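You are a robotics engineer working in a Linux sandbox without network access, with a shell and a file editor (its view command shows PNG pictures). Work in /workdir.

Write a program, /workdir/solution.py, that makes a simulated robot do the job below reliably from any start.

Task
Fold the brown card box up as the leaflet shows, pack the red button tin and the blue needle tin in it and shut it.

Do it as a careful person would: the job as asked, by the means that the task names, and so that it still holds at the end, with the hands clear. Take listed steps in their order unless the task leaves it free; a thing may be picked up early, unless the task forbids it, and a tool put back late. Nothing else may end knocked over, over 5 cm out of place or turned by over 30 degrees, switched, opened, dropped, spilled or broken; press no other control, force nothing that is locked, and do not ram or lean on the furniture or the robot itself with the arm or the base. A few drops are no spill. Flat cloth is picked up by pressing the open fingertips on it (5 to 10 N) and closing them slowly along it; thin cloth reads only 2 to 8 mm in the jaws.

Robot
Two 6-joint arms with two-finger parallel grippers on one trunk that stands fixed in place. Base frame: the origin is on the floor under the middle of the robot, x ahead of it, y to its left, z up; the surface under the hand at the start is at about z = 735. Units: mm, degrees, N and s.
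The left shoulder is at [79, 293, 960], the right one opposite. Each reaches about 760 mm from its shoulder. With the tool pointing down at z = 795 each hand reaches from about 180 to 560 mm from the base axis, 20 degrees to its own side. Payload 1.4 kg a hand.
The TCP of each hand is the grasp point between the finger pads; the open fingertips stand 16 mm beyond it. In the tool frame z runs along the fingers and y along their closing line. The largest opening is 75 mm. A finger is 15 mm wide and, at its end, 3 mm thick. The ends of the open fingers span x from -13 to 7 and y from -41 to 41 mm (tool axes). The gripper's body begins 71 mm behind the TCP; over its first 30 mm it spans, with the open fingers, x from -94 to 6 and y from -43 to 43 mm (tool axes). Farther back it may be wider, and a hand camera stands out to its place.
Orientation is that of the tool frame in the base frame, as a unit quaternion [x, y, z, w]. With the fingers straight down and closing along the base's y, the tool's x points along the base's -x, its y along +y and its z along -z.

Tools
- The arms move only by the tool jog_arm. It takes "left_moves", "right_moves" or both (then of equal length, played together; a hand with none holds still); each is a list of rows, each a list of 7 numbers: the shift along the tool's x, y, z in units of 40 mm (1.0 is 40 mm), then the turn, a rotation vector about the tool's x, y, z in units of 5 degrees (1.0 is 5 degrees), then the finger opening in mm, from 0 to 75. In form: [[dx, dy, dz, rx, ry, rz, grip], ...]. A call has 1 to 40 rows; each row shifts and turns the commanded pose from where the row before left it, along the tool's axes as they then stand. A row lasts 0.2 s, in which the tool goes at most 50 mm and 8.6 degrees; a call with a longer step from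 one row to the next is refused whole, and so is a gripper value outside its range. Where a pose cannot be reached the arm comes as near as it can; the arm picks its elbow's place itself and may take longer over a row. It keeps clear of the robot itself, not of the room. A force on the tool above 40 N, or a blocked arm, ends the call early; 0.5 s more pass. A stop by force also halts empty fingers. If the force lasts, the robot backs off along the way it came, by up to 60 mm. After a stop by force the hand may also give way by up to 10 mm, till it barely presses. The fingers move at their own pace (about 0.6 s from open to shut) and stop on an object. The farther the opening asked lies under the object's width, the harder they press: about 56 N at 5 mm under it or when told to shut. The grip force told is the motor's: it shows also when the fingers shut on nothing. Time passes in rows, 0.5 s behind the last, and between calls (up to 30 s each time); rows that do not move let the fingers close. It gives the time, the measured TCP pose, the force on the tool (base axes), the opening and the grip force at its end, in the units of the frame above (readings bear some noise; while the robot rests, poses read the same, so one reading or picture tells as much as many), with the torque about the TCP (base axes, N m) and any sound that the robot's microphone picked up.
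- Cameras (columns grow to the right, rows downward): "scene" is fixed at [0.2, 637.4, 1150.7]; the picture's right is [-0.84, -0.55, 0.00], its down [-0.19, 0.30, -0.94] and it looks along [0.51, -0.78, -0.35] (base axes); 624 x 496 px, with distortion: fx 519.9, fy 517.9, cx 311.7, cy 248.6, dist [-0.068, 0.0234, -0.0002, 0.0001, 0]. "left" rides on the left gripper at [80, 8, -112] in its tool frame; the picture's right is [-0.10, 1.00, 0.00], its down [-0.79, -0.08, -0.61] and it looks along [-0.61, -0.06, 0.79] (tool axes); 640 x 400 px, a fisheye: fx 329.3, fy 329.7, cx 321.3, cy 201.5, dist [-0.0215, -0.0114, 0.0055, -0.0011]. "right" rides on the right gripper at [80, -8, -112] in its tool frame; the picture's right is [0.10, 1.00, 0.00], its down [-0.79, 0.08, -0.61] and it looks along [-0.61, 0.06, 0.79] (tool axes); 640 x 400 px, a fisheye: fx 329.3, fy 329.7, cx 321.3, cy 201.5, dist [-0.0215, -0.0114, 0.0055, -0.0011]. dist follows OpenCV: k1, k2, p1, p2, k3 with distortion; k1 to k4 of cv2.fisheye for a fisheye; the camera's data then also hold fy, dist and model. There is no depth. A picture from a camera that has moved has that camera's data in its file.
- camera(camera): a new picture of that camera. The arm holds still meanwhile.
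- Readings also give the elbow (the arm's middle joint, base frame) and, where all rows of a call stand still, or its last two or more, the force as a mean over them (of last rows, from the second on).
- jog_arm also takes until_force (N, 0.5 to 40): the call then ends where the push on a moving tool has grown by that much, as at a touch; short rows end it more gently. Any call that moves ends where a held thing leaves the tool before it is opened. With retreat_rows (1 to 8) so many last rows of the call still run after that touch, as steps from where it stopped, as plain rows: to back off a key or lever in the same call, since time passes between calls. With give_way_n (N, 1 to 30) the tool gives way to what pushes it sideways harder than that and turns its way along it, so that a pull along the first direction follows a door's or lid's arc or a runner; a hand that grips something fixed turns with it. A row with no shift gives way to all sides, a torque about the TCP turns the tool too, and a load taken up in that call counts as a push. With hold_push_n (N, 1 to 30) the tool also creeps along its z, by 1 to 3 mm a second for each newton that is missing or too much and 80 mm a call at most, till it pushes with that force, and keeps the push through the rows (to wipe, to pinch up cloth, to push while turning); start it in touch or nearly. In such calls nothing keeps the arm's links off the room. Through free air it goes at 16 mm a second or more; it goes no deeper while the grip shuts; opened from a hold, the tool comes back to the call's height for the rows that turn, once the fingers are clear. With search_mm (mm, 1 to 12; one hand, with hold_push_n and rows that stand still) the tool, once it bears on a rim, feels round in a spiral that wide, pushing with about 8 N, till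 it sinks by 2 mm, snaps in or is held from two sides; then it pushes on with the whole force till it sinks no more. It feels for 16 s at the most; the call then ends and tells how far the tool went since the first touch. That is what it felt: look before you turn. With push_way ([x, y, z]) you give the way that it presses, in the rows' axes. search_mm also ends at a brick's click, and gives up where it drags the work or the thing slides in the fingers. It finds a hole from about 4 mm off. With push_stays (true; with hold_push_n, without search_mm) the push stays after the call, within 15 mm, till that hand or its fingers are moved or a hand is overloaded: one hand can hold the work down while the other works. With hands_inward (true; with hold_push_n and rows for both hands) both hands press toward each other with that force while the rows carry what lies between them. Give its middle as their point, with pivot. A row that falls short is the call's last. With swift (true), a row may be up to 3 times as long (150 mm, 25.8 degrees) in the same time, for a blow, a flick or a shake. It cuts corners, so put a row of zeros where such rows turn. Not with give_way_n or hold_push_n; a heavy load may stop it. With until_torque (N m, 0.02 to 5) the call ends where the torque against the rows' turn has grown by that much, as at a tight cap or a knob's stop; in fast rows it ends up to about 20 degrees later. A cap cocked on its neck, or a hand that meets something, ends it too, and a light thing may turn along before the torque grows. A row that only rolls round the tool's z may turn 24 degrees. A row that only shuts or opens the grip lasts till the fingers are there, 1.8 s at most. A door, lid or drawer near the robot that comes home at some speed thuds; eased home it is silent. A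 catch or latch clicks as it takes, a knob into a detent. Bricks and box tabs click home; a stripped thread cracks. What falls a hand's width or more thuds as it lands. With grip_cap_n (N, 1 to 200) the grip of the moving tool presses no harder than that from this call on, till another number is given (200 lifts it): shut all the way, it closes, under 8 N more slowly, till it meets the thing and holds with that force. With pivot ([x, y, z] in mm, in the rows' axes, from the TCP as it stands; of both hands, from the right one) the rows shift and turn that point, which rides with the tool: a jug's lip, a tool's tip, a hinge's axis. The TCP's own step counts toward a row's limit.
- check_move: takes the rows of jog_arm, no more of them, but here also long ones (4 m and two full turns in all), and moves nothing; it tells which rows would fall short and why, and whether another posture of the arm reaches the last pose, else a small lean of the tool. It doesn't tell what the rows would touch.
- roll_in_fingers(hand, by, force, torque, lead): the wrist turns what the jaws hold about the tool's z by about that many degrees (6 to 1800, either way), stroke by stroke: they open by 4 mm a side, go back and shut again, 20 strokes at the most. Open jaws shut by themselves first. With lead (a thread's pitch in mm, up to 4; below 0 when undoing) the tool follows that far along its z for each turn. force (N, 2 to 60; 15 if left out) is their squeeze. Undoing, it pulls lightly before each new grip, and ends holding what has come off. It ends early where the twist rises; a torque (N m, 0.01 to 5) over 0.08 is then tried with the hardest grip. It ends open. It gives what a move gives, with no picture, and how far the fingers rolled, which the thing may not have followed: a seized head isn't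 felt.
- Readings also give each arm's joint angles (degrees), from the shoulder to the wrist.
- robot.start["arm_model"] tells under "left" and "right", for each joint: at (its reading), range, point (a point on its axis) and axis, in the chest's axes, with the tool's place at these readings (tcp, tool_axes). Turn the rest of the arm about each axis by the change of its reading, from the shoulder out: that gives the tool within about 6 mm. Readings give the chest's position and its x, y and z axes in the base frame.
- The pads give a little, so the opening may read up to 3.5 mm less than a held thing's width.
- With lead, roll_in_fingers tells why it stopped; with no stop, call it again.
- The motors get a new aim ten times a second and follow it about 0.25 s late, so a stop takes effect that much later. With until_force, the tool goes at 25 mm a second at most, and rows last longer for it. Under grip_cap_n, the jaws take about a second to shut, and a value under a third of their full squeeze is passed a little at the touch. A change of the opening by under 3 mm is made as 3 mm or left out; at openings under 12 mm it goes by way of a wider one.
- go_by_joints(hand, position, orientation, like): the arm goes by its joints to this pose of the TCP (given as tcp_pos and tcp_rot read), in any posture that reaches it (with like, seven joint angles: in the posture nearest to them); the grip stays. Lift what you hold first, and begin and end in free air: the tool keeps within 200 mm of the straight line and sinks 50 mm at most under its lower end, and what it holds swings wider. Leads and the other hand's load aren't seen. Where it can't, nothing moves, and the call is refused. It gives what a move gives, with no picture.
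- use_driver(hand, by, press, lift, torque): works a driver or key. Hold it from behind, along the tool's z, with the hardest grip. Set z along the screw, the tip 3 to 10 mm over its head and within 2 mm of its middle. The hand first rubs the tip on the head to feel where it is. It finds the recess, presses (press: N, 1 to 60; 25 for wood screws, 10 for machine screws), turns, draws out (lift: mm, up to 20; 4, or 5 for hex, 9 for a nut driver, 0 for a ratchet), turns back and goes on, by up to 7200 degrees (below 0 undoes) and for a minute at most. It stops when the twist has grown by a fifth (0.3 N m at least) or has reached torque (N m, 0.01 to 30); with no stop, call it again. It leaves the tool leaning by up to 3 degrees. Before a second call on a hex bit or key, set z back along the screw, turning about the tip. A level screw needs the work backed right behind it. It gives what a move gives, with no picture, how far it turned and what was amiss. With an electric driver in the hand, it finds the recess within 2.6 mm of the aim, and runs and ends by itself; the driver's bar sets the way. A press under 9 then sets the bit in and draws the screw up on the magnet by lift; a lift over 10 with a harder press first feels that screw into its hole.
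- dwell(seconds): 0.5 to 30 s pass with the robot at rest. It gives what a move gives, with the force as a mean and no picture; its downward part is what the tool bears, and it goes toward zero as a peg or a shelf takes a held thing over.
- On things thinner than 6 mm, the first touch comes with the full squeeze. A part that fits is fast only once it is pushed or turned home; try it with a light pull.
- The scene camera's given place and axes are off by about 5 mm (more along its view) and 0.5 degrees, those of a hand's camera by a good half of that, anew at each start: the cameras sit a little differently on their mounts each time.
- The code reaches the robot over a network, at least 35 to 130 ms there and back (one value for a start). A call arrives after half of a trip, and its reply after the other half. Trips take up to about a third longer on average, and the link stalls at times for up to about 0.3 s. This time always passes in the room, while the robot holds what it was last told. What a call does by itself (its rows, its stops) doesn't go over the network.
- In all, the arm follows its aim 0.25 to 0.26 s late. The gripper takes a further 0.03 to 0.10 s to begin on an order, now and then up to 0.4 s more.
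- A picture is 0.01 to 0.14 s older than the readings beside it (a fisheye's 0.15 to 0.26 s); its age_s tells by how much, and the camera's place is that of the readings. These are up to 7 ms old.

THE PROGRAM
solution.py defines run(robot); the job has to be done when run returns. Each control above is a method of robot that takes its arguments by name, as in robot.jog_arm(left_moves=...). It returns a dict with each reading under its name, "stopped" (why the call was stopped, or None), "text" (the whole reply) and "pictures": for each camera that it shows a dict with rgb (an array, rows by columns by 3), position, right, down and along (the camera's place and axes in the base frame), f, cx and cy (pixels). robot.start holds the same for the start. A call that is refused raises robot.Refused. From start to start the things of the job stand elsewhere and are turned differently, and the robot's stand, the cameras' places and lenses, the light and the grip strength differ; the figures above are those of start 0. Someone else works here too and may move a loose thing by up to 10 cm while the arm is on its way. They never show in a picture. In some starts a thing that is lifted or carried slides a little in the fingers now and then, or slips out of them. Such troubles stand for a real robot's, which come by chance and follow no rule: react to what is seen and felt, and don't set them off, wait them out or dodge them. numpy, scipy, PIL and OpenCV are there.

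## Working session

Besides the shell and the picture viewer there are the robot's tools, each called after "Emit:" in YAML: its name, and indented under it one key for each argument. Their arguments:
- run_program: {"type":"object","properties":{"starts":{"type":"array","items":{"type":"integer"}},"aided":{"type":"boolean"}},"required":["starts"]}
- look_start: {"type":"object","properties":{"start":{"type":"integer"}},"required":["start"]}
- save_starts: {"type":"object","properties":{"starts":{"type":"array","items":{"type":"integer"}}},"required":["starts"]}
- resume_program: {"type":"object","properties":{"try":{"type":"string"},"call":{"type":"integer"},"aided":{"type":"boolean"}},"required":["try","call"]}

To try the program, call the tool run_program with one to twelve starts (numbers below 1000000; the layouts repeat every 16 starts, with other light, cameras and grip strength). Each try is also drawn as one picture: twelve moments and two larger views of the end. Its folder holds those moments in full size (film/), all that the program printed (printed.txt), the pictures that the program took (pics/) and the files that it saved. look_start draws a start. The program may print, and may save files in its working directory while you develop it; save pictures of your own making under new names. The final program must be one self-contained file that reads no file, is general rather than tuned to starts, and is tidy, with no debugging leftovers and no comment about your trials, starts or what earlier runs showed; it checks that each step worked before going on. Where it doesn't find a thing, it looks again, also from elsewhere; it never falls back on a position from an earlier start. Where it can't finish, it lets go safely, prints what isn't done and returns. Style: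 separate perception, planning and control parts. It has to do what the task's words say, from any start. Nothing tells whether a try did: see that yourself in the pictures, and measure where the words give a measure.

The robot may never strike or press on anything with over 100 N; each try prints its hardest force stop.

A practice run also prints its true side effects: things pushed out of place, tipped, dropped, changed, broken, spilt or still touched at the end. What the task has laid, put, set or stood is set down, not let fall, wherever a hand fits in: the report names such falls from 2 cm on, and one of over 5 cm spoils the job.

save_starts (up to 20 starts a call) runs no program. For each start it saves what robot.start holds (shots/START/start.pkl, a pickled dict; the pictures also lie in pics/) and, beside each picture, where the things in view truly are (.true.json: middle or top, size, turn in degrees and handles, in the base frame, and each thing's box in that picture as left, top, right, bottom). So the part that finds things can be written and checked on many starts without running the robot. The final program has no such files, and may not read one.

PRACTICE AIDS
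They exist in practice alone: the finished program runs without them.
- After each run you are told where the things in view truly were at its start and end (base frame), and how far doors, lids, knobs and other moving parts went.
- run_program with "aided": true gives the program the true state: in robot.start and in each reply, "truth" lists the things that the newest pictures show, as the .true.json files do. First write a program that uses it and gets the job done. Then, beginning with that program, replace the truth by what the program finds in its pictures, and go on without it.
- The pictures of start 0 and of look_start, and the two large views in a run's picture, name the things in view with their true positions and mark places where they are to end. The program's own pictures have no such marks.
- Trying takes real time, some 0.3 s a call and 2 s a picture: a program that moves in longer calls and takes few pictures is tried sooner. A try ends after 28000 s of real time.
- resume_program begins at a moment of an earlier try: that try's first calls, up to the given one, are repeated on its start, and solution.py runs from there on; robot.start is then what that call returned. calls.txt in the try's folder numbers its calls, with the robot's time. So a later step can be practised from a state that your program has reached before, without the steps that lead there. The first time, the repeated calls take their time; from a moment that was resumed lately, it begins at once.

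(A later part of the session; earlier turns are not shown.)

```bash
cd /workdir && sed -n 1,290p dev/e_plan.py
```

```text
# ---------------------------------------------------------------------------
# Planning: paths of the fingertips, in the box's frame unless said otherwise
# ---------------------------------------------------------------------------

CREASE_MOMENT = 1.25  # N mm for each mm of a crease
SET_CURL = 18  # from this curl on, the front wall cannot be raised like a straight strip
HOLD_FORCE = 20.0
BACK_PLAY = 7.0  # between the back wall and the finger behind it, while the lid comes down
TIP_Z = 16.0
CRUISING = 220  # mm a second through free air
FINGER_BALLS = 6
SET_PAUSE = (0, 5.0)  # a leg of so many seconds in which a crease takes its set
FEELING = -1  # for a leg's speed: its steps are taken one by one, as long as the hand does not press hard
STAND_FRONT, STAND_TOP = 150.0, 890.0  # the plate that carries the arms


class Step:
    """A true tool pose with the jaws' opening and the force to exert at a point of the tool."""

    def __init__(self, tool, grip, force=(0, 0, 0), point=(0, 0, TIP_Z)):
        self.tool, self.grip, self.force, self.point = tool, grip, vec(*force), vec(*point)

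    @property
    def tip(self):
        return apply(self.tool, self.point)

    def within(self, frame):
        return Step(frame @ self.tool, self.grip, frame[:3, :3] @ self.force, self.point)

    def but(self, shift=(0, 0, 0), grip=None, force=(0, 0, 0)):
        return Step(pose(shift) @ self.tool, self.grip if grip is None else grip, force, self.point)

    def braced(self, against):
        return self.but(force=self.force - (0.8, 0.8, 0) * against.force)

    def above(self, height):
        return self.but(max(0, height - self.tip[2]) * EZ)


def aim(heading, tilt, roll=0.0):
    """Tool axes for fingers that lean from straight down toward a heading."""
    return turn(heading * EZ) @ turn(-tilt * EY) @ np.diag([-1.0, 1, -1]) @ turn(roll * EZ)


def bearing(direction):
    return atan2(direction[1], direction[0])


def between(table, key):
    """Interpolates the rows of a table by their first column."""
    keys, *columns = np.transpose(table)
    return [np.interp(key, keys, column) for column in columns]


def choose(options, score, enough, allowed=lambda option: True):
    """The first option that scores enough, else the best one; if it can be helped, one that is allowed."""
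    tried, asked = [], []

    def ask(option):
        asked.append(option)
        return len(asked) <= 40 and allowed(option)

    for option in options:
        value = score(option)
        if value < enough:
            tried.append((value, option))
        elif ask(option):
            return option
    ranked = (option for _, option in sorted(tried, key=lambda entry: -entry[0]))
    return next(chain(filter(ask, ranked), asked))


PARKED = {hand: Step(pose((290, 300 * SIGN[hand], 930), aim(0, 3)), 75) for hand in HANDS}


def by_joints(hand, first, last, aside=0.0):
    """Steps from one step to another along the arm's joints, swinging so many degrees to its own side meanwhile."""
    a, b = joints_for(hand, first.tool), joints_for(hand, last.tool)
    shares = np.linspace(0, 1, 9)[1:]
    swings = aside * np.minimum(1, 4 * np.minimum(shares, 1 - shares))
    if aside:
        shares = np.clip(1.34 * shares - 0.17, 0, 1)
    return [Step(tool_pose(hand, a + share * (b - a) - swing * np.eye(6)[0]), last.grip)
            for share, swing in zip(shares, swings)]


def travel_phases(starts, targets, late, height, aside):
    """Phases (speed, paths) that take hands up, across and down; the late hand, if any, lets the other go first."""
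    phases = []
    for hands in filter(None, ([hand for hand in targets if hand != late], [hand for hand in targets if hand == late])):
        rises = {hand: [starts[hand], starts[hand].above(height)] for hand in hands}
        ways = {hand: by_joints(hand, rises[hand][1], targets[hand].above(height), aside) for hand in hands}
        phases += [(130, rises), (CRUISING, {hand: [step.above(height - 5) for step in ways[hand]] for hand in hands})]
    return phases + [(130, {hand: [target] * 3 for hand, target in targets.items()})]


def side_by_side(starts, phases):
    """Both hands' steps through some phases; a hand that has none in a phase stays where it is."""
    paths = {hand: [start] for hand, start in starts.items()}
    for _, moves in phases:
        for hand, path in paths.items():
            path += moves.get(hand, path[-1:] * max(map(len, moves.values())))
    return paths


def survey_steps(hand, box):
    """Postures of many kinds from which a hand's camera sees the blank."""
    steps = []
    for swing, tilt, roll, distance, x in ((0, 25, 0, 330, 30), (50, 35, 0, 270, 30), (0, 40, -70, 250, 0),
                                           (-45, 40, -30, 250, -30), (0, 25, 60, 260, 0)):
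        axes = aim(bearing(box[:3, 3] - ARM_ROOT[hand]) + SIGN[hand] * swing, tilt, SIGN[hand] * roll)
        eye = apply(box, (x, 0, 0)) - distance * axes @ unit((-0.4, 0, 0.9))
        eye[0] += max(0, 400 - box[0, 3])
        steps.append(Step(pose(eye - axes @ CAMERA_MOUNT[hand][:3, 3], axes), 75))
    return [step for step in steps if joint_margin(hand, step.tool) > 4 and step.tip[2] > box[2, 3] + 45]


def arm_balls(hand, step):
    """Rows of centre and radius of balls that cover fingers, gripper, camera and forearm (base frame)."""
    finger = (0, 1, 8, 8), (-8, 4, -15, 16), (-18, 8, -45, 26)
    balls = vec(*[(x, s * (step.grip / 2 + y), z, r) for x, y, z, r in finger for s in (1, -1)],
                *[(x, y, -84, 25) for x in (-77, -44, -11) for y in (-26, 26)],
                (-44, 0, -125, 36), (-44, 0, -166, 38), (20, 0, -122, 10), (50, 0, -120, 12),
                (87, 9 * SIGN[hand], -119, 20))
    balls[:, :3] = apply(step.tool, balls[:, :3])
    _, points, directions = arm_chain(hand, joints_for(hand, step.tool))
    links = np.vstack([np.linspace(points[2], points[3], 6), points[4] + 55 * SIGN[hand] * directions[4]])
    return np.vstack([balls, np.column_stack([links, np.full(len(links), 44)])])


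def as_balls(points):
    return np.pad(points, ((0, 0), (0, 1)))


def room_between(a, b):
    return (np.linalg.norm(a[:, None, :3] - b[:, :3], axis=2) - a[:, None, 3] - b[:, 3]).min()


def room_to_furniture(balls, table):
    """Distance of the balls from the robot's stand, the table top and whatever stands far out on it."""
    x, _, z, radius = balls.T
    stand = np.hypot(np.maximum(x - STAND_FRONT, 0), np.maximum(z - STAND_TOP, 0))
    things = np.where(x > 450, np.maximum(table.room(balls), z - table.height - 200), np.inf)
    return min((np.minimum(stand, things) - radius).min(), (z - radius)[FINGER_BALLS:].min() - table.height)


def room_to_card(balls, box, folds):
    """Distance of the balls from the panels that stand off the table."""
    room = np.inf
    for name, frame in panel_frames(folds).items():
        if frame[2, 2] < 0.95:
            outline = PANELS[name].outline
            local = apply(inverse(box @ frame), balls[:, :3])
            nearest = np.clip(local, (*outline.min(0), 0), (*outline.max(0), 0))
            room = min(room, (np.linalg.norm(local - nearest, axis=1) - balls[:, 3]).min())
    return room


def finger_points(opening, finger):
    """Points on the four long edges of a finger (of both if finger is 0), in tool axes."""
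    back = np.arange(0, 70, 1.5)
    thick, wide = np.interp(back, (0, 14, 78), (2.2, 5.3, 32)), np.interp(back, (0, 16, 78), (-5, -13, -62))
    return np.concatenate([np.column_stack([x + 0 * back, s * (opening / 2 + y + 0 * back), TIP_Z - back])
                           for s in ((finger,) if finger else (1, -1)) for x in (7, wide) for y in (0, thick)])


def finger_room(step, folds):
    """Distance of the fingers from the panels that stand off the table."""
    return room_to_card(as_balls(apply(step.tool, finger_points(step.grip, 0)[::3])), np.eye(4), folds)


def tip_at(place, axes, opening=0.0, finger=0, force=(0, 0, 0)):
    """The step that has the lower corner of a fingertip at a place."""
    point = vec(7 if axes[2, 0] <= 0.05 else -5, finger * opening / 2, TIP_Z)
    return Step(pose(place - axes @ point, axes), opening, force, point)


class Hinge:
    """Where a panel's crease lies and how the panel stands, for given folds."""

    def __init__(self, name, folds, angle=None):
        panel = self.panel = PANELS[name]
        self.frame = panel_frames(folds if angle is None else {**folds, name: angle})[name]
        self.pivot = apply(self.frame, panel.pivot)
        self.axis, self.outward, self.inward = (self.frame[:3, :3] @ v for v in (panel.axis, panel.outward, EZ))
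        self.width = np.linalg.norm(panel.outline[0] - panel.outline[1])
        self.moment = CREASE_MOMENT * self.width
        outermost = PANELS["inner" if name in ("front", "top") else name]
        self.length = ((outermost.outline - panel.pivot[:2]) @ panel.outward[:2]).max()

    def spot(self, along, radius):
        return self.pivot + along * self.axis + radius * self.outward


def edge_axes(name, way, tilt, lean):
    """Jaws across a flat panel's crease; the fingers tilt one way along it and lean in over the rim."""
    axis = PANELS[name].axis
    return turn(-lean * axis) @ aim(bearing(way * axis), tilt)


def hook_step(hinge, along, radius, axes, bite, lift, opening=75):
    """One open finger's tip digs into the panel's cut edge and carries it by friction."""
    finger = np.sign(axes[:, 1] @ hinge.panel.outward)
    force = lift * hinge.inward - bite * hinge.outward
    return tip_at(hinge.spot(along, radius - 0.45 * bite) - hinge.inward, axes, opening, finger, force)


def hook_legs(name, along, clearance, axes, bite, top):
    """Legs (speed, steps) that land clear of a flat panel, bite its edge and bend it off the table."""
    radius = Hinge(name, {}).length

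    def at(angle, bite, lift, out=0):
        return hook_step(Hinge(name, {}, angle), along, radius + out, axes, bite, lift)

    lift = Hinge(name, {}).moment / radius
    sink = pose(-EZ)
    arc = [0, 3, 6, 9, 12, 16, *range(20, top + 1, 5)]
    return [(120, [at(0, 0, 0, clearance).but(13 * EZ)]),
            (30, [at(0, 0, 0, clearance).within(sink), at(0, 0, -5, clearance).within(sink)]),
            (60, [at(0, bite, -5).within(sink)]),
            (100, [at(angle, np.interp(angle, (30, 60), (bite, 5)), lift * min(1, angle / 8)) for angle in arc]),
            (60, [at(top, 0, 0), at(top, 0, 0, 15)])]


def push_step(hinge, along, radius, depth, axes, load=1.0, bite=0.0, opening=0.0, finger=0):
    """A finger bears on a panel's rim or outer face, with its tip so deep beyond the rim."""
    points = apply(tip_at(np.zeros(3), axes, opening, finger).tool, finger_points(opening, finger))
    swing = np.arange(0, 140, 2.0)[:, None]
    tips = -depth * (cos(swing) * hinge.outward + sin(swing) * hinge.inward)
    placed = points + tips[:, None]
    free = np.argmin(((placed @ hinge.outward < 0) & (placed @ hinge.inward > 0)).any(1))
    place = hinge.spot(along, radius) - CARD / 2 * hinge.inward + tips[free]
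    lever = radius if swing[free] > 25 else radius - depth
    return tip_at(place, axes, opening, finger, load * hinge.moment / lever * hinge.inward - bite * hinge.outward)


def crease_legs(name, along, way, tilt, start, top):
    """Legs that get one finger under a panel that stands off the table, bend it over and let it come back."""
    radius, outward = Hinge(name, {}).length, PANELS[name].outward
    gap_below = radius * sin(start)

    def at(angle, load, bite=0.0):
        axes = edge_axes(name, way, tilt, np.interp(angle, (20, 100), (18, 32)))
        depth = np.interp(angle, (45, 70), (min(10, gap_below), 9))
        finger = np.sign(axes[:, 1] @ outward)
        return push_step(Hinge(name, {}, angle), along, radius, depth, axes, load, bite, 30, finger)

    first = at(start, 0)
    down = -EZ * (gap_below < 10)
    load = 1.3 if start < 40 else 0.5  # a crease that has been bent before is limp
    arc = np.interp(np.arange(14), (0, 4, 13), (start, start + 24, min(top, 140)))
    return [(120, [first.but(7 * outward + 13 * EZ)] * 3),
            (30, [first.but(7 * outward + down), first.but(7 * outward + down, force=4 * down)]),
            (60, [first.but(-3 * outward + down, force=3 * down - 9 * outward * (start < 40))]),
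            (70, [at(angle, load * min(1, k / 2), np.interp(angle, (25, 80), (10, 0))) for k, angle in enumerate(arc)]),
            (FEELING, [at(angle, 1.3, 1) for angle in np.arange(top, 140, -3.5)[::-1]]),
            SET_PAUSE,
            (70, [at(*pair) for pair in zip(np.linspace(top - 10, top / 2 - 8, 5), (0.7, 0.4, 0.2, 0, 0))])]


def touch_step(hinge, along, radius, axes, load, opening=0.0, finger=0):
    """A finger bears on a panel's outer face, with its tip over the given spot."""
    points = apply(tip_at(np.zeros(3), axes, opening, finger).tool, finger_points(opening, finger))
    over = (np.abs(points @ hinge.axis + along) < hinge.width / 2) & (points @ hinge.outward + radius < hinge.length)
    place = hinge.spot(along, radius) - (CARD / 2 + (points[over] @ hinge.inward).max()) * hinge.inward
    return tip_at(place, axes, opening, finger, load * hinge.moment / radius * hinge.inward)


# The ear's angle, the fingers' lean forward and inward, and the heading of their broad back. The
# tip has to bear low and far from the crease, or the side wall gives way instead of the ear.
EAR_POSTURES = {"front": [(0, 5, 38, 90), (45, 22, 28, 90), (90, 28, 12, 90), (140, 30, 2, 90)],
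                "back": [(0, 20, 30, 0), (55, 8, 32, 0), (90, 10, 12, 10), (140, 10, 6, 40)]}


def ear_legs(hand, end, start, top):
    name, s = f"{hand} {end} ear", SIGN[hand]

    def at(angle, load):
        hinge = Hinge(name, {hand + " side": 90}, angle)
        forward, inward, heading = between(EAR_POSTURES[end], angle)
        height = np.interp(angle * (load == 1), (70, 140), (15, 7))
        axes = turn((-s * inward, -forward, 0)) @ aim(-s * heading, 0)
        return touch_step(hinge, (height - 25) * hinge.axis[2], hinge.length - 13, axes, load)

    return [(120, [at(start - 22, 0)]),
            (70, [at(start, 0)] + [at(angle, 1) for angle in np.linspace(start, top, 14)]),
            SET_PAUSE,
            (70, [at(*pair) for pair in zip(np.linspace(top - 10, top / 2 - 12, 5), (0.5, 0.2, 0, 0, 0))])]
```

```bash
cd /workdir && sed -n 290,530p dev/e_plan.py; cat dev/f_ctl.py
```

```text
def roll_over_legs(along, folds, way, tilt):
    """Legs that raise the front wall and roll its inner half over, with one finger left behind the wall."""
    rim = Hinge("front", {}).length
    start = front_slope(folds)

    def raising(angle, load):
        depth = np.interp(angle, (30, 85), (min(10, rim * sin(start) - 1), 24))
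        return push_step(Hinge("front", {}, angle), along, rim, depth, edge_axes("front", way, tilt, 30), load)

    def rolling(angle, front=92, pull=0.0):
        top = min(0.85 * angle, 92)
        hinge = Hinge("inner", {"front": front, "top": top}, angle - top)
        axes = edge_axes("front", way, tilt, np.interp(angle, (0, 70), (30, 0)))
        radius = np.interp(angle, (65, 120), (26, 36))
        opening = touch_step(hinge, along, radius, axes, 1).tip[0] + HALF + np.interp(angle, (0, 60, 140), (0, 14, 6))
        step = touch_step(hinge, along, radius, axes, 0.9, max(0, opening), np.sign(axes[0, 1]))
        return step.but(force=step.force + pull * EX)

    if curl(folds) > SET_CURL:  # such a wall is limp, and falls back unless it is drawn toward the box
        standing = [rolling(curl(folds), *stage) for stage in np.linspace((folds["front"] - 15, 0), (92, 5), 5)]
        return [(120, [standing[0].but(-15 * EX)]), (60, standing + standing[-1:] * 2),
                (50, [rolling(angle, 92, 5) for angle in np.linspace(curl(folds), 140, 11)])]
    return [(120, [raising(start, 0).but(-15 * EX)]),
            (80, [raising(start, 0)] + [raising(angle, 1) for angle in np.linspace(start, 92, 9)]),
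            (50, [rolling(angle) for angle in range(20, 141, 10)])]


def heave_legs(along, way, tilt):
    """Legs that bend the front wall up by its outer crease, for when the strip beyond that has curled."""
    def at(angle, load):
        hinge = Hinge("front", {}, angle)
        force = load * (4.5 * hinge.inward - np.interp(angle, (20, 70), (8, 0)) * hinge.outward)
        return tip_at(hinge.spot(along, 42) - 2 * hinge.inward, edge_axes("front", way, tilt, 35), force=force)

    return [(120, [at(4, 0).but(4 * EZ - 75 * EX)]),
            (60, [at(4, 0)] + [at(angle, 1) for angle in np.linspace(4, 92, 11)]),
            SET_PAUSE,
            (60, [at(angle, 0) for angle in (80, 60, 40)] + [at(40, 0).but(-35 * EX)])]


def righting_legs(along, folds, way, tilt):
    """Legs that stand a curled front wall up with one finger and bring the other down on its inner half."""
    def at(angle, height=40, lean=35, opening=75):
        axes = edge_axes("front", way, tilt, lean)
        return tip_at(Hinge("front", {}, angle).spot(along, height) - 2 * EX, axes, opening, -np.sign(axes[0, 1]),
                      np.interp(angle, (55, 90), (0, 4)) * EX)

    return [(120, [at(folds["front"] - 15).but()]),
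            (60, [at(angle) for angle in np.linspace(folds["front"], 92, 4)]),
            (40, [at(92, 40, 35, 42)] * 3 + [at(92, 36, 15, 40), at(92, 22, 0, 34)])]


def front_slope(folds):
    """The angle at which the rim of the front wall's strip stands off the table."""
    return folds["front"] + 0.53 * folds["top"] + 0.46 * folds["inner"]


def lock_step(along, way, tilt, height, lean, opening=0.0):
    """The jaws stand across both halves of the front wall; leaning over the box, they also hold it down."""
    place = vec(-71.5 + 0.2 * min(lean, 0) + 0.14 * opening, along, height)
    return tip_at(place, edge_axes("front", way, tilt, lean), opening, force=0.9 * min(lean, 0) * EZ)


def press_legs(step, *forces):
    """Legs that press something home from above, with rising forces."""
    first, *harder = [step.but(force=-force * EZ) for force in forces]
    return [(120, [step.but(18 * EZ)]), (30, [step, first]), (FEELING, harder), SET_PAUSE, (30, [step.but(8 * EZ)])]


def seat_legs(opening, heading, sway):
    """The fingertips lie across the front wall's top and press its tabs down into their slots."""
    place = pose((-70.5, 0, WALL + CARD / 2), turn(sway * EX) @ aim(heading, 0))
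    return press_legs(Step(place @ pose((-1, 0, -TIP_Z)), opening), 24, 28, 32, 35)


def home_legs(way, tilt):
    """One finger presses the lid down till the other meets the front wall's top."""
    return press_legs(tip_at(vec(-60, 0, WALL + CARD / 2), edge_axes("front", way, tilt, 0), 24), 10)


def steps_of(legs):
    return [step for speed, steps in legs if speed for step in steps]


def holding_steps(hand, box, spots):
    """Ways to hold the card down with the shut fingers."""
    root = apply(inverse(box), ARM_ROOT[hand])
    for tilt, swing, roll in product((25, 35, 45), (10, 45, -25, 75, -55), (0, 40, -40, 80, -80)):
        for spot in spots:
            place = vec(*spot, 0)
            axes = aim(bearing(place - root) - SIGN[hand] * swing, tilt, SIGN[hand] * roll)
            yield tip_at(place, axes, force=-HOLD_FORCE * EZ)


def pinch_step(hinge, along, radius, way, tilt, opening):
    """The jaws stand across an upright wall."""
    axes = aim(bearing(way * hinge.axis), tilt)
    return tip_at(hinge.spot(along, radius), axes, opening)


def lift_legs(wing, folds, way, tilt):
    """Legs that take the lid by a wing and bend it off the table."""
    pinch = pinch_step(Hinge(wing, {wing: 90}), 0, 16, way, tilt, 36)
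    lifted = [pinch.but(grip=0).within(panel_frames({"back": back, "lid": lid})["lid"])
              for back, lid in np.linspace((folds["back"], folds["lid"]), (34, 14), 6)]
    return [(120, [lifted[0].but(45 * EZ, grip=36)]), (80, [lifted[0].but(grip=36)] + lifted[:1] * 6), (70, lifted),
            (0, 2.0), (80, [lifted[-1].but(grip=36)] * 4 + [lifted[-1].but(-30 * lifted[-1].tool[:3, 2], grip=36)])]


def lid_step(back, lid, depth, way, tilt, load=1.0, lean=38.0, opening=0.0):
    hinge = Hinge("lid", {"back": back}, lid)
    axes = edge_axes("lid", way, tilt, lean)
    return push_step(hinge, 0, hinge.length, depth, axes, load, 0, opening, -np.sign(axes[0, 1]))


def flap_step(lid, flap, way, tilt, load=1.0):
    hinge = Hinge("flap", {"back": 90, "lid": lid}, flap)
    return touch_step(hinge, 0, 24, edge_axes("front", way, tilt, 42), 0.6 * load)


def raise_legs(folds, way, tilt):
    """Legs that get under the lid's rim, push the back wall upright and let it come back."""
    depth = min(22, Hinge("flap", folds).pivot[2] - 3)
    stages = np.linspace((folds["back"], folds["lid"], depth), (90, 14, 28), 9)
    first = lid_step(*stages[0], way, tilt, 0)
    easing = [lid_step(back, 3, 25, way, tilt, 0) for back in (80, 65, 50, 35)]
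    return [(120, [first.but(55 * EX)]), (90, [first] + [lid_step(*stage, way, tilt) for stage in stages]),
            SET_PAUSE, (90, easing + [easing[-1].but(40 * EX)])]


def lower_legs(folds, way, tilt):
    """Legs that swing the lid over till its flap hangs just above the front wall.

    On the way one finger slides along the lid while the jaws open, so that the other comes behind the back wall.
    """
    def at(back, lid, depth, opening=0.0, load=1.0):
        step = lid_step(back, lid, depth, way, tilt, load, 35, opening)
        return step.but(BACK_PLAY * EX, force=step.force)

    if folds["lid"] < 30:
        start = (folds["back"], folds["lid"], 25)
        raising = [at(*start, load=0)] + [at(*stage) for stage in np.linspace(start, (91, 18, 35), 5)]
        sliding = [at(91, 24, 58, 30), at(91, 30, 80, 60), at(91, 38, 80, 75), at(91, 46, 80, 75)]
    else:  # a lid that has been down before is limp: pushed far from its crease, it jams its wings on the ears
        raising = [at(back, 50, 132, load=0).but(-BACK_PLAY * EX, force=-push * EX)
                   for back, push in np.linspace((folds["back"], 0), (91, 3), 6)]
        sliding = [at(91, 52, depth, opening, 0).but(force=-3 * EX) for depth, opening in ((118, 15), (100, 45))]
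    return [(120, [raising[0].but(-25 * Hinge("lid", folds).inward + 10 * EX)]), (90, raising),
            (70, sliding + [at(90, 54, 80, 75)]), (40, [at(90, 62, 80, 75), at(90, 70, 80, 75)])]


def closing_step(lid, way, tilt, push=0.0):
    """The lid's hand goes on from the end of the lowering; it also pushes toward the front."""
    step = lid_step(90, lid, 80, way, tilt, lean=np.interp(lid, (70, 90), (35, 28)), opening=75)
    return step.but(BACK_PLAY * EX, force=step.force - push * EX)


def tuck_legs(way, tilt):
    """Legs that hold the front wall down, leave it, bend the lid's flap in, follow it down and leave it."""
    axes = edge_axes("front", way, tilt, 40)
    press = tip_at(vec(-71.5, 0, WALL), axes, 8, -np.sign(axes[0, 1]), (4, 0, -14))
    bending = [flap_step(70, flap, way, tilt, np.interp(flap, (60, 100), (0, 1))) for flap in np.linspace(40, 112, 8)]
    sinking = [flap_step(lid, flap, way, tilt) for lid, flap in ((73, 109), (77, 107), (80, 104))]
    return [(40, [press.but(), press.but(-2 * EZ), press]),
            (80, [press.but(), press.but(8 * EZ - 5 * EX), press.but(12 * EZ - 44 * EX)]),
            (80, [press.but(42 * EZ - 44 * EX), flap_step(70, 25, way, tilt, 0).but(-10 * EX)]),
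            (50, bending), (40, sinking),
            (60, [sinking[-1].but(6 * EZ - 10 * EX), sinking[-1].but(25 * EZ - 40 * EX)])]


def grasp_step(place, heading, tilt, opening):
    """The jaws stand across a tin that lies at a pose."""
    axes, pad = aim(heading, tilt), vec(0, 0, 10)
    return Step(place @ pose(12 * EZ - axes @ pad, axes), opening)


def haul_steps(hand, first, last, detour):
    """A level way from one step to another (base frame) that bulges by a detour."""
    steps = by_joints(hand, first, last)
    bulges = np.sqrt(np.abs(sin(np.linspace(0, 180, len(steps) + 1)[1:])))
    return [step.but(bulge * detour + (last.tip[2] - step.tip[2]) * EZ) for step, bulge in zip(steps, bulges)]


def room_to_tin(points, name, place):
    """How far the nearest of some points is from a tin, seen from above."""
    hull = cv2.convexHull(apply(place, TINS[name].solid)[:, :2].astype(np.float32))
    return min(-cv2.pointPolygonTest(hull, (float(x), float(y)), True) for x, y, _ in points)


# Where the arms can best work on each part of the box: x, y and the turn toward the hand that takes the lid.
STATIONS = {"first ears": (380, 0, -30), "last ears": (380, 0, 30), "front": (430, 0, 55),
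            "wings": (350, 0, 0), "lid": (400, -60, 68)}


def settle(table, wanted, folds, turns=(0,)):
    """The pose next to a wanted one at which the box lies on the bare table, and its drawback in mm."""
    rim = np.vstack([apply(frame, PANELS[name].rim) for name, frame in panel_frames(folds).items()])
    shifts = np.mgrid[-80:81:10, -100:101:10, :1].reshape(3, -1).T
    options = []
    for angle in turns:
        frame = wanted @ table_pose(0, 0, 0, angle)
        crowding = np.maximum(25 - table.room(apply(frame, rim) + shifts[:, None]), 0).max(1)
        drawback = 8 * crowding + np.linalg.norm(shifts, axis=1) + 4 * abs(angle)
        options.append((pose(shifts[drawback.argmin()]) @ frame, drawback.min()))
    return min(options, key=lambda option: option[1])


def plan_stations(table):
    """The hand that takes the lid, and the box's pose at each station."""
    plans = []
    walls = {name: 90 for name in PANELS if name.endswith(("side", "ear"))}
    for hand, reluctance in (("right", 0), ("left", 200)):
        found = {name: settle(table, table_pose(x, SIGN[hand] * y, table.height + CARD / 2, SIGN[hand] * yaw),
                              {**walls, "front": 90 * (name != "front")}, range(-20, 21, 5))
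                 for name, (x, y, yaw) in STATIONS.items()}
        plans.append((reluctance + sum(drawback for _, drawback in found.values()), hand,
                      {name: frame for name, (frame, _) in found.items()}))
    return min(plans, key=lambda plan: plan[0])[1:]


def way_between(table, start, goal, folds):
    """Poses through which the box can be drawn without meeting anything."""
    return [start, *(settle(table, blend(start, goal, k / 6), {**folds, "front": 90})[0] for k in range(1, 6)), goal]


def plan_depot(table, swept, name, place):
    """The nearest place for a tin that is within easy reach and out of the box's way."""
    places, radius = TableMap.PLACES, TINS[name].radius
    reach = np.linalg.norm(places - ARM_ROOT["left" if place[1, 3] > 0 else "right"][:2], axis=2)
    lack = np.max([radius + 55 - swept, radius + 35 - table.depth, reach - 590, 260 - places[..., 0]], 0)
    cost = 20 * lack.clip(0) + (reach - 450).clip(0) + np.linalg.norm(places - place[:2, 3], axis=2)
    return pose((*places.reshape(-1, 2)[cost.argmin()], table.height), place[:3, :3])


# ---------------------------------------------------------------------------
# Control
# ---------------------------------------------------------------------------

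ROW_TIME = 0.2


class Trouble(Exception):
    """A step of the job did not go as planned."""


class LostHold(Trouble):
    """What the jaws held has left them, or has given way."""


class Cramped(Trouble):
    """An arm has no room for a step; room_at tells how much it would have with the box at another pose."""

    def __init__(self, hand, room_at):
        super().__init__(f"the {hand} arm has no room")
        self.room_at = room_at


class Unfinished(Exception):
    """A step of the job cannot be done."""


class Arms:
    """Moves both hands along paths of steps in the base frame."""

    def __init__(self, robot):
        self.robot = robot
        self.reading = robot.start
        self.models = {hand: ArmModel(hand) for hand in HANDS}
        self.ordered = {hand: self.read(hand) for hand in HANDS}
        self.cut_short = set()
        self.table_tints = {}
        self.clicks = 0
        self.sag = {hand: np.zeros(3) for hand in HANDS}
        self.step = {hand: Step(self.read(hand), 75) for hand in HANDS}

    def read(self, hand):
        axes = Rotation.from_quat(self.reading[hand + "_tcp_rot"]).as_matrix()
        return pose(self.reading[hand + "_tcp_pos"], axes)

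    def tool(self, hand):
        return self.models[hand].true_pose(self.read(hand))

    def opening(self, hand):
        return self.reading[hand + "_gripper_width"]

    def force(self, hand):
        return vec(*self.reading[hand + "_force"])

    def lag(self, hand):
        """How far the fingertip is from its step; the arm is stiffer upward, so heights count double."""
        step = self.step[hand]
        return np.linalg.norm((apply(self.tool(hand), step.point) - step.tip) * (1, 1, 2))

    def order_for(self, hand, step):
        strain = joint_strain(hand, step.tool, apply(step.tool, step.point), step.force)
        return pose(self.sag[hand]) @ self.models[hand].read_pose(step.tool, strain)

    def learn_sag(self, hand):
        """Notes how far a hand in free air has come to rest from where it was ordered."""
        self.sag[hand] += 0.4 * (np.clip(gap(self.read(hand), self.ordered[hand])[0], -12, 12) - self.sag[hand])

    def leeway(self, hand, step):
        """Degrees that a step leaves to the joints' limits."""
        return min(joint_margin(hand, self.order_for(hand, step)), joint_margin(hand, step.tool) + 2)

    def follow(self, paths, speed=150.0, **options):
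        """Plays a list of steps for each hand, side by side."""
        orders = {hand: [(self.ordered[hand], self.step[hand].grip)] for hand in paths}
        for k in range(max(len(path) for path in paths.values())):
            legs = {}
            for hand, path in paths.items():
                step = self.step[hand] = path[min(k, len(path) - 1)]
                legs[hand] = (*orders[hand][-1], self.order_for(hand, step), step.grip)
            sizes = [np.linalg.norm(gap(a, b), axis=1) / (speed * ROW_TIME, 8) for a, _, b, _ in legs.values()]
            shares = np.linspace(0, 1, 1 + max(1, int(np.ceil(np.max(sizes)))))[1:]
            for hand, (a, grip, b, new_grip) in legs.items():
                orders[hand] += [(blend(a, b, t), grip + t * (new_grip - grip)) for t in shares]
        for first in range(1, len(orders[hand]), 40):
            self.send({hand: orders[hand][first:first + 40] for hand in paths}, options)

    def rows(self, orders):
        """The rows that lead each hand through its orders (pose, opening)."""
        moves = {}
        for hand, path in orders.items():
            poses = [self.ordered[hand]] + [target for target, _ in path]
            steps = [inverse(a) @ b for a, b in zip(poses, poses[1:])]
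            moves[hand + "_moves"] = [np.r_[step[:3, 3] / 40, turn_of(step) / 5, np.clip(grip, 0, 75)].tolist()
                                      for step, (_, grip) in zip(steps, path)]
        return moves

    def can_follow(self, paths):
        """Whether the robot would take lists of steps, of one length for both hands, in full."""
        orders = {hand: [(self.order_for(hand, step), step.grip) for step in path[::1 + len(path) // 41]]
                  for hand, path in paths.items()}
        with suppress(self.robot.Refused):
            return "fall short" not in self.robot.check_move(**self.rows(orders))["text"]
        return True

    def send(self, orders, options):
        self.note(self.robot.jog_arm(**self.rows(orders), **options))
        self.ordered.update({hand: path[-1][0] for hand, path in orders.items()})
        why = self.reading["stopped"] or ("out of reach" in self.reading["text"] and "out of reach")
        if why:
            for hand in orders:
                self.ordered[hand], self.step[hand] = self.read(hand), Step(self.tool(hand), self.step[hand].grip)
                self.cut_short.add(hand)
            raise (LostHold if "left the tool" in why else Trouble)(f"a move fell short ({why})")

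    def back_off(self, height):
        """Opens both hands a little and draws them back and up to a height, the higher one first."""
        for hand in sorted(HANDS, key=lambda name: -self.step[name].tip[2]):
            step = self.step[hand].but(grip=min(75, self.opening(hand) + 14))
            backs = [step.but((aside * SIGN[hand] * EY - back * step.tool[:3, 2]) * (step.tip[2] < height))
                     for back, aside in ((40, 0), (0, 0), (15, 20))]
            path = choose(([step] * 3 + [back, back.above(height)] for back in backs), len, 0,
                          lambda steps: self.can_follow({hand: steps}))
            for part in (path[:-1], path[-1:]):
                with suppress(Trouble):
                    self.follow({hand: part}, 70)
        self.renew_orders()

    def renew_orders(self):
        """After a move that was cut short, tells the robot from which pose the next rows are to go on."""
        for hand in sorted(self.cut_short):
            tool = self.read(hand)
            with suppress(self.robot.Refused):
                self.note(self.robot.go_by_joints(hand=hand, position=tool[:3, 3].tolist(),
                                                  orientation=Rotation.from_matrix(tool[:3, :3]).as_quat().tolist()))
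                self.ordered[hand] = tool
                self.cut_short.remove(hand)

    def note(self, reading):
        self.reading = reading
        self.clicks += sum(line.count("click") for line in reading["text"].splitlines() if line.startswith("heard"))

    def wait(self, seconds):
        self.note(self.robot.dwell(seconds=seconds))

    def view(self, camera):
        """A new picture, with the parts that the grippers hide marked."""
        view = View(self.robot.camera(camera=camera)["pictures"][camera])
        view.name = camera
        view.pose = view.read_pose
        if camera in HANDS:
            view.read_tool = self.read(camera)
            view.pose = self.tool(camera) @ self.models[camera].mount
        solids = [apply(inverse(view.pose) @ self.tool(hand), solid)
                  for hand in HANDS for solid in hand_solids(self.opening(hand))]
        view.clear = clear_mask(view, solids)
        if camera not in self.table_tints:
            self.table_tints[camera] = table_tint(view)
        view.table_tint = self.table_tints[camera]
        return view


def survey(arms, shift):
    """Finds the flat blank and calibrates both arms on it. Returns its pose, the tins' poses and a map of the table."""
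    def go(targets):
        arms.follow({hand: by_joints(hand, arms.step[hand], step) + [step] * 2 for hand, step in targets.items()}, 220)

    go({hand: step.but(shift) for hand, step in PARKED.items()})
    views = [arms.view(camera) for camera in ("scene", *HANDS)]
    middle = table_pose(420, 0, TABLE_Z + CARD / 2, 0)
    box, _ = search_outline(views, "card", panel_solids({}), middle, 300, range(0, 360, 5), 6)
    sightings, tips = [], {}
    for hand in HANDS:
        for step in survey_steps(hand, pose(shift / 2) @ box):
            go({**PARKED, hand: step})
            views.append(arms.view(hand))
            sightings += sight_blank(views[-1], box)
        own = [view for view in views if view.name == hand]
        tips[hand] = own[0], find_fingertips(hand, own)
        if sum(sighting[0] == hand for sighting in sightings) < max(2, len(own) - 2):
            raise Trouble("the blank is not where it seemed to be")
    models, box, misfit = calibrate(sightings, tips, box)
    if misfit > 1.8:
        raise Trouble("the views of the blank disagree")
    arms.models = models
    for view in views[1:]:
        view.pose = models[view.name].true_pose(view.read_tool) @ models[view.name].mount
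    height = box[2, 3] - CARD / 2
    tins = find_tins(views, height)
    if len(tins) < len(TINS):
        raise Trouble("a tin is not to be seen")
    loose = [apply(box, solid) for solid in panel_solids({})] + [apply(tins[n], 1.3 * TINS[n].solid) for n in TINS]
    return box, tins, TableMap(views, height, loose)
```

```bash
cd /workdir && cat dev/c_see.py | sed -n 150,310p; cat dev/h_dev.py; cat dev/dry.py dev/off.py; grep -n "TINS\b" -A8 dev/b_box.py | head -50
```

```text
def silhouette(view, camera, folds):
    """Ones where the picture should show card, for a camera pose in the box's frame."""
    mask = np.zeros(view.clear.shape, np.float32)
    for frame, panel in zip(stacked_frames(folds), PANELS.values()):
        cv2.fillPoly(mask, [np.int32(16 * view.project(camera, apply(frame, panel.rim)))], 1, shift=4)
    return mask


def aim_by_silhouette(view, camera, reach=50):
    """Turns the camera till the flat blank's silhouette lies on the card in the picture."""
    seen = np.pad(evidence(view, "card"), reach)
    shift = vec(*cv2.minMaxLoc(cv2.matchTemplate(seen, silhouette(view, camera, {}), cv2.TM_CCORR))[3]) - reach
    return camera @ pose(axes=turn(np.degrees(vec(shift[1], -shift[0], 0) / view.focal[0])))


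class EdgeSearch:
    """Scores, across each visible edge of the model, where the picture shows that edge."""

    def __init__(self, view, camera, folds, reach):
        self.view = view
        frames = stacked_frames(folds)
        own = frames[MARKS.panel]
        eye = camera[:3, 3]
        sight = unit(eye - carry(own, MARKS.point))
        facing = (own[:, :3, 2] * sight).sum(1)
        flat = MARKS.point + np.outer(np.sign(facing), EZ) * CARD / 2
        bent = np.array([abs(folds.get(name, 0.0)) for name in PANELS])[MARKS.panel]
        inset = np.where(facing > 0, CARD / 2 * np.tan(np.radians(np.minimum(bent, 120)) / 2), 0)
        flat -= MARKS.outward * (MARKS.crease * inset)[:, None]
        points = carry(own, flat)
        outward = carry(own, MARKS.outward, 0)
        pixel = view.project(camera, points)
        along = unit(view.project(camera, points + carry(own, MARKS.along, 0)) - pixel)
        normal = along[:, ::-1] * (1, -1)
        scale = ((view.project(camera, points + outward) - pixel) * normal).sum(1)
        normal *= np.sign(scale)[:, None]
        far_face = view.project(camera, carry(own, flat * (1, 1, -1)))
        band = np.maximum(((far_face - pixel) * normal).sum(1), 0) * ~MARKS.crease
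        keep = (np.abs(facing) > 0.15) & (~MARKS.crease | (bent > 35)) & (sample(view.clear, pixel) > 0.99)
        keep &= ~hidden_by_card(frames, eye, points) & (MARKS.crease | ~self.in_slit(frames, points + 4 * outward, own))
        self.panel, self.flat, self.crease = MARKS.panel[keep], flat[keep], MARKS.crease[keep]
        self.pixel, self.normal = pixel[keep], normal[keep]
        self.offsets = np.arange(-reach, reach + 1.0)
        self.score = np.zeros((keep.sum(), len(self.offsets)))
        if keep.any():
            self.score = self.scores(along[keep], np.minimum(band[keep], 12), reach)
        self.place = self.peaks()

    @staticmethod
    def in_slit(frames, beyond, own):
        """Edges that have a panel lying flush right beside them."""
        flush = np.zeros(len(beyond), bool)
        for frame, panel in zip(frames, PANELS.values()):
            p = apply(inverse(frame), beyond)
            hull = panel.outline
            inside = (p[:, :2] > hull.min(0)).all(1) & (p[:, :2] < hull.max(0)).all(1) & (np.abs(p[:, 2]) < 4)
            other = np.array([q is not panel for q in PANELS.values()])[MARKS.panel]
            flush |= inside & other & (np.abs(own[:, :3, 2] @ frame[:3, 2]) > 0.95)
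        return flush

    def scores(self, along, band, reach):
        """Fits card face, dark cut face and background to the colours at each offset."""
        window = np.arange(-5.0, 18.0)
        steps = np.arange(-reach + window[0], reach + window[-1] + 1)
        line = self.pixel[:, None] + steps[None, :, None] * self.normal[:, None]
        image = self.view.rgb.astype(np.float32)
        colours = np.mean([sample(image, line + k * along[:, None]) for k in (-2, 0, 2)], 0)
        strips = np.lib.stride_tricks.sliding_window_view(colours, len(window), 1)
        face = np.tile(1 / (1 + np.exp(2.2 * window)), (len(band), 1))
        beyond = 1 / (1 + np.exp(2.2 * (band[:, None] - window)))
        weight = (window <= band[:, None] + 5) * np.minimum(1, 3 / np.maximum(band, 1e-3)[:, None] + face + beyond)
        weight /= weight.sum(1, keepdims=True)
        basis = np.stack([face + 0.25 * (1 - face - beyond), beyond], 2)
        weighted = basis * weight[..., None]
        solver = weighted @ np.linalg.inv(basis.transpose(0, 2, 1) @ weighted)
        fitted = strips @ solver[:, None]
        mean = strips @ weight[:, None, :, None]
        misfit = strips - fitted @ basis.transpose(0, 2, 1)[:, None]
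        contrast = vec((1, 1, 1), (6, -6, 0), (0, 3, -3)) / 3

        def power(values):
            return (((contrast @ values) ** 2).sum(2) * weight[:, None]).sum(2)

        gain = np.maximum(power(strips - mean) - 1.5 * power(misfit), 0)
        strength = np.sqrt(gain) / (mean[..., 0].mean(2) + 10)
        red, yellow = np.moveaxis(tint(fitted[..., 0]) - self.view.table_tint, -1, 0)
        off_colour = ((red - red.clip(0.24, 0.42)) / 0.09) ** 2 + ((yellow - 0.85 * red) / 0.2) ** 2
        clear = sample(self.view.clear, self.pixel[:, None] + self.offsets[None, :, None] * self.normal[:, None])
        self.trust = np.exp(-0.5 * np.maximum(off_colour - 1, 0)) * clear
        return strength

    def peaks(self):
        """Keeps the local maxima of the scores and returns their places to a fraction of a pixel."""
        s = self.score
        if not len(s):
            return s
        before, after = np.roll(s, 1, 1), np.roll(s, -1, 1)
        peak = (s > before) & (s >= after)
        peak[:, [0, -1]] = False
        place = self.offsets + 0.5 * (after - before) / np.maximum(2 * s - before - after, 1e-6) * peak
        self.score = peak * self.trust * s**2 / (s**2 + 0.07**2) * (s > 0.025)
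        return place

    def predict(self, camera, frames):
        pixels = self.view.project(camera, carry(frames[self.panel], self.flat))
        return ((pixels - self.pixel) * self.normal).sum(1)

    def match(self, predicted, blur):
        """The likely offset of each edge near the predicted one, and how sure it is."""
        likely = self.score * np.exp(-0.5 * ((self.place - predicted[:, None]) / blur) ** 2)
        total = likely.sum(1)
        return (likely * self.place).sum(1) / (total + 1e-12), total / (total + 0.25)


def fit_edges(views, scene_for, spread, blurs):
    """Fits parameters to the edges in some views.

    scene_for(parameters) gives the cameras' poses in the box's frame and the
    folds. The prior is zero with the given spread, the search narrows through
    the blurs (pixels). Returns the parameters, the information that the
    pictures give on them, and each view's search with the sureness of its edges.
    """
    prior = np.diag(vec(*spread) ** -2)
    x = np.zeros(len(prior))

    def predict(parameters):
        cameras, folds = scene_for(parameters)
        frames = stacked_frames(folds)
        return [s.predict(camera, frames) for s, camera in zip(searches, cameras)]

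    for blur in blurs:
        cameras, folds = scene_for(x)
        searches = [EdgeSearch(v, camera, folds, int(3 * blur) + 3) for v, camera in zip(views, cameras)]
        origin, here = x.copy(), predict(x)
        slopes = [np.array(s).T for s in zip(*[[(b - a) / 0.05 for a, b in zip(here, predict(x + 0.05 * d))]
                                               for d in np.eye(len(x))])]
        for _ in range(6):
            information, pull = np.zeros_like(prior), -prior @ x
            for search, base, slope in zip(searches, here, slopes):
                predicted = base + slope @ (x - origin)
                found, search.sure = search.match(predicted, blur)
                search.miss = found - predicted
                weight = search.sure * np.where(search.crease, 0.2, 1) / (1 + 0.4 * blur) ** 2
                information += slope.T @ (slope * weight[:, None])
                pull += slope.T @ (weight * search.miss)
            x = x + np.linalg.solve(information + prior, pull)
    return x, information, searches


def nudge(six):
    return pose(six[:3], turn(six[3:6]))


import pickle, time, os, sys, contextlib, traceback, copy
def ab(k): return ''.join(w[0] for w in k.split()) if ' ' in k else k
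class Tap:
    """dev wrapper: counts calls, keeps truth"""
    def __init__(s,r): s.r=r; s.start=r.start; s.Refused=r.Refused; s.n=0; s.checks=0; s.last=r.start; s.truth=r.start.get('truth'); s.folds={}; s.things={}; s.note()
    def note(s):
        if s.truth: s.folds.update(truth_state(s.truth)[1]); s.things.update({t['name']:t for t in s.truth})
    def __getattr__(s,name):
        def f(**kw):
            if name=='check_move':
                o=s.r.check_move(**kw);s.checks+=1;s.n+=COUNT_CHECKS
                if 'short' in o['text']: print('  NO',s.n,o['text'][:130].replace('\n',' '))
                return o
            s.n+=1
            o=getattr(s.r,name)(**kw); s.truth=o.get('truth',s.truth); s.note()
            if name!='camera':
                s.last=o
                extra=[l[:150] for l in o['text'].split('\n') if l and not l.startswith(('clock','left_','right_','chest','left joints allow','right joints allow')) and 'stops so far' not in l]
                if extra: print('!!',s.n,extra)
            return o
        return f
J=None;STATES={};LOG=[];STAGE=0
def save():
    STATES[robot.n]=copy.deepcopy(dict(stage=STAGE,job={k:v for k,v in vars(J).items() if k not in('arms','table','hold')},hold={h:vars(s) for h,s in J.hold.items()},
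        arms={k:getattr(J.arms,k) for k in('ordered','sag','table_tints','clicks')},err={h:J.arms.models[h].errors for h in HANDS},step={h:vars(J.arms.step[h]) for h in HANDS}));STATES['table']=vars(J.table)
def restore(A,name):
    global STAGE
    d,n=name.split('/');S=pickle.load(open('/workdir/runs/'+d+'/states.pkl','rb'));st=S[int(n)];robot.n=int(n);STAGE=st['stage']
    vars(A).update(st['arms']);A.models={h:ArmModel(h,st['err'][h]) for h in HANDS};A.step={h:Step(**st['step'][h]) for h in HANDS}
    T=TableMap.__new__(TableMap);vars(T).update(S['table']);J=DevJob(A,st['job']['box'],st['job']['tins'],T);vars(J).update(st['job']);J.hold={h:Step(**s) for h,s in st['hold'].items()}
    return J
def say(*hands):
    A=J.arms;out=''
    for h in hands:
        s=A.step[h];I=inverse(J.frames[h]);p=apply(I@A.tool(h),s.point)
        out+=f"{h[0]} {p} e{p-apply(I,s.tip)} F{np.round(A.force(h)@J.box[:3,:3]).astype(int)} "+(f'w{A.opening(h)}/{A.reading[h+"_finger_force"]}N ' if abs(A.opening(h)-s.grip)>1 else '')
    print('    ',robot.n,' '.join(out.split()),brief(robot.truth or []))
def log(kind,views,**k):
    LOG.append(dict(kind=kind,n=robot.n,stage=STAGE,views=[{a:(np.uint8(x) if a=='clear' else x) for a,x in vars(v).items() if a!='smooth'} for v in views],true=dict(robot.folds),things=dict(robot.things),**k))
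def truly(): t=robot.things.get('brown card box');return '<%d %d y%d>'%(*t['centre'][:2],t['yaw']+90) if t else ''
_read_box=read_box
def read_box(views,box,folds,guesses):
    log('look',views,box=box,folds=dict(folds),guesses=[dict(g) for g in guesses]);t=time.process_time()
    B,F,q=_read_box(views,box,folds,guesses);T=robot.folds
    show=[k for k in F if k in guesses[0] or abs(F[k]-T.get(k,F[k]))>5 or abs(F[k]-folds[k])>5]
    print(f'LOOK {robot.n} t{robot.last["clock"]:.0f} [{B[0,3]:.0f} {B[1,3]:.0f} y{yaw_of(B):.0f}]{truly()} q{q:.2f}',*[f'{ab(k)}={F[k]:.0f}'+(f'/{T[k]:.0f}' if k in T else '') for k in show])
    if TRUTH: F.update({k:v*(abs(v)>1) for k,v in T.items()})
    return B,F,q
_fit_edges=fit_edges;FIT=[0]
def fit_edges(*a): FIT[0]=_fit_edges(*a);return FIT[0]
_find_tin=find_tin
def find_tin(views,name,near,reach):
    if len(views)<8: log('tin',views,name=name,near=near,reach=reach)
    P,f=_find_tin(views,name,near,reach);t=robot.things.get({'red':'red button tin','blue':'blue needle tin'}[name])
    print(f'  tin {robot.n} {name} {P[:2,3]} y{yaw_of(P):.0f} fit {f:.2f}',t and (t['centre'],t['yaw'],t['tilt']) or '');return P,f
class DevJob(Job):
    split=99
    def move(s,paths,speed,**o):
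        for k in range(0,max(map(len,paths.values())),s.split):
            Job.move(s,{h:p[k:k+s.split] for h,p in paths.items()},speed,**o);say(*[h for h in paths if h not in s.hold]);save()
    def plan_hold(s,hand,spots,busy,bends):
        h=Job.plan_hold(s,hand,spots,busy,bends)
        print(f'  plan {OTHER[hand][0]} ease {s.ease(OTHER[hand],busy):.0f} z{busy[0].tool[:3,2]}; hold {h.tip[:2]} ease {s.ease(hand,[h]):.0f} apart {room_between(s.balls(hand,[h]),s.balls(OTHER[hand],busy)):.0f} card {room_to_card(s.balls(hand,[h]),s.box,{**s.folds,**bends}):.0f} fing {min(finger_room(h,s.folds),finger_room(h,{**s.folds,**bends})):.0f} z{h.tool[:3,2]}');return h
    def approach(s,steps):
        if DRY: print('  descent',STAGE,{h:round(min(finger_room(t.but(z*EZ),s.folds) for z in range(0,200,4)),0) for h,t in steps.items()})
        Job.approach(s,steps)
    def locate(s,view):
        if DRY: s.frames[view]=s.box;return
        log('locate',[view],box=s.box,folds=dict(s.folds),tool=s.arms.tool(view.name))
        try: Job.locate(s,view)
        finally: p,_,(S,)=FIT[0];print('  locate',robot.n,view.name[0],p[:4],f'{(S.sure>.4).sum()}/{len(S.sure)}')
    def look(s,*a):
        if DRY:
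            s.overview(np.zeros(3),0);s.arms.clicks+=STAGE>5;print('LOOK',robot.n,round(robot.last['clock']),s.box[:2,3],round(yaw_of(s.box)));return []
        v=Job.look(s,*a);save();return v
    def look_for_tins(s):
        if DRY: return
        Job.look_for_tins(s);save();print('TINS',robot.n)
    def haul(s,name,hand,t):
        f=s.arms.follow
        def g(p,*a,**k): print('  haul',*[x.tip.round() for x in p[hand][1:-1:2]]);return f(p,*a,**k)
        s.arms.follow=g
        try: Job.haul(s,name,hand,t)
        finally: del s.arms.follow
    def carry_tin(s,name,goal,*a):
        print('  carry',name,apply(s.box,goal[:3,3]));Job.carry_tin(s,name,goal,*a)
        if DRY: s.tins[name]=s.box@goal
def stages(last=99):
    global STAGE
    print('stations',J.lid_hand,[(k,v[:2,3],round(yaw_of(v))) for k,v in J.stations.items()])
    for STAGE,f in list(enumerate(J.stages()))[STAGE:last+1]: f()
    print('DONE')
def main(): stages()
def run(r):
    global J,robot
    t=time.time()
    with open('out.txt','w') as fh, contextlib.redirect_stdout(fh):
        try:
            robot=Tap(r); A=Arms(robot)
            J=restore(A,RESUME) if RESUME else DevJob(A,*survey(A,np.zeros(3)));save()
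            main()
        except Exception: print(traceback.format_exc(-3))
        print('real %.0f cpu %.0f checks %d'%(time.time()-t,time.process_time(),robot.checks))
    pickle.dump(LOG,open('log.pkl','wb'));pickle.dump(STATES,open('states.pkl','wb'))
COUNT_CHECKS=1;RESUME=None;DRY=False;TRUTH=False
# runs solution.py against a perfect fake robot to catch errors and print plan margins: dry.py start
import os,pickle,sys
os.makedirs('/tmp/dry',exist_ok=True);os.chdir('/tmp/dry')
exec(compile(open('/workdir/solution.py').read(),'solution.py','exec'));DRY=True
S=int(sys.argv[1])
class Fake:
    Refused=KeyError;t=0
    start=pickle.load(open(f'/workdir/shots/{S}/start.pkl','rb'))
    def reply(s):
        o=dict(s.start,clock=s.t,stopped=None,text='heard: click' if STAGE==6 else '',truth=[])
        for h in HANDS:
            T=J.arms.ordered[h];o[h+'_tcp_pos']=T[:3,3];o[h+'_tcp_rot']=Rotation.from_matrix(T[:3,:3]).as_quat();o[h+'_gripper_width']=8 if STAGE==6 else W[0]
        return o
    def jog_arm(s,**k): s.t+=.5+.2*len(k.get('left_moves') or k['right_moves']);return s.reply()
    def check_move(s,**k): return dict(text='')
    def dwell(s,seconds): s.t+=seconds;return s.reply()
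_send=Arms.send;W=[0]
def send(s,orders,o):
    for h,p in orders.items():
        m=min(p,key=lambda e:joint_margin(h,e[0]))[0]
        if joint_margin(h,m)<1: print('  MARGIN',robot.n,h,joints_for(h,m))
    P={h:[arm_balls(h,Step(*e)) for e in orders.get(h) or [(s.ordered[h],s.step[h].grip)]*len(p)] for h in HANDS}
    r=min(map(room_between,*P.values()));f=min(room_to_furniture(b,J.table) for h in HANDS for b in P[h])
    if min(r,f)<8: print('  CLOSE',robot.n,round(r),round(f))
    _send(s,orders,o)
def find_tin(v,name,*a): W[0]=TINS[name].width;return J.tins[name],1
def survey(A,_):
    B,L=pickle.load(open(f'/workdir/runs/044_start{S}/views.pkl','rb'));V=[]
    for d in L: v=View.__new__(View);vars(v).update(d);v.smooth=cv2.blur(v.rgb,(3,3));V.append(v)
    z=B[2,3]-1.5;T={n:_find_tin(V,n,(420,0,z),480)[0] for n in TINS};A.step=dict(PARKED);A.ordered={h:PARKED[h].tool for h in HANDS}
    return B,T,TableMap(V,z,[apply(B,q) for q in panel_solids({})]+[apply(T[n],1.3*TINS[n].solid) for n in T])
Arms.send=send;Arms.lag=lambda s,h:0;Arms.view=lambda s,c:c;say=lambda *h:None
run(Fake());print(''.join(l for l in open('out.txt') if 'click' not in l))
exec(open('/workdir/dev/all.py').read())
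import pickle
np.set_printoptions(precision=1,suppress=True,linewidth=170)
def job(name):
    d,n=name.split('/');S=pickle.load(open('/workdir/runs/'+d+'/states.pkl','rb'));st=S[int(n)]
    A=Arms.__new__(Arms);vars(A).update(st['arms']);A.models={h:ArmModel(h,st['err'][h]) for h in HANDS};A.step={h:Step(**st['step'][h]) for h in HANDS}
    T=TableMap.__new__(TableMap);vars(T).update(S['table']);J=Job.__new__(Job);vars(J).update(st['job']);J.arms=A;J.table=T;J.hold={}
    return J
def logs(d):
    L=pickle.load(open(f'/workdir/runs/{d}/log.pkl','rb'))
    for e in L:
        V=[]
        for x in e['views']: v=View.__new__(View);vars(v).update(x);v.smooth=cv2.blur(v.rgb,(3,3));v.clear=np.float32(v.clear);V.append(v)
        e['views']=V
    return L
import json
def pic_views(run,names,J,like,opening=0):
    """views from an unaided run's pics, with arm models of job J and camera seats from logged views `like`"""
    seat={v.name:inverse(v.read_tool)@v.read_pose for v in like};V=[]
    for n in names:
        p=json.load(open(f'/workdir/runs/{run}/pics/{n}.json'));p['rgb']=cv2.imread(f'/workdir/runs/{run}/pics/{n}.png')[...,::-1].copy()
        v=View(p);v.name=h=n.split('_')[1];v.read_tool=v.read_pose@inverse(seat[h]);M=J.arms.models[h];v.tool=M.true_pose(v.read_tool);v.pose=v.tool@M.mount;v.table_tint=J.arms.table_tints[h];V.append(v)
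    for v in V: v.clear=clear_mask(v,[apply(inverse(v.pose)@w.tool,s) for w in V for s in hand_solids(opening)])
    return V
107:TINS = {"blue": Tin([(40, 22), (-40, 22), (-40, -22), (40, -22)], 18, (0, 180)),
108-        "red": Tin([(27 * cos(a), 27 * sin(a)) for a in range(0, 360, 15)], 19, range(0, 360, 15))}
109-
110-
111-# ---------------------------------------------------------------------------
112-# Perception
113-# ---------------------------------------------------------------------------
114-
115-
```

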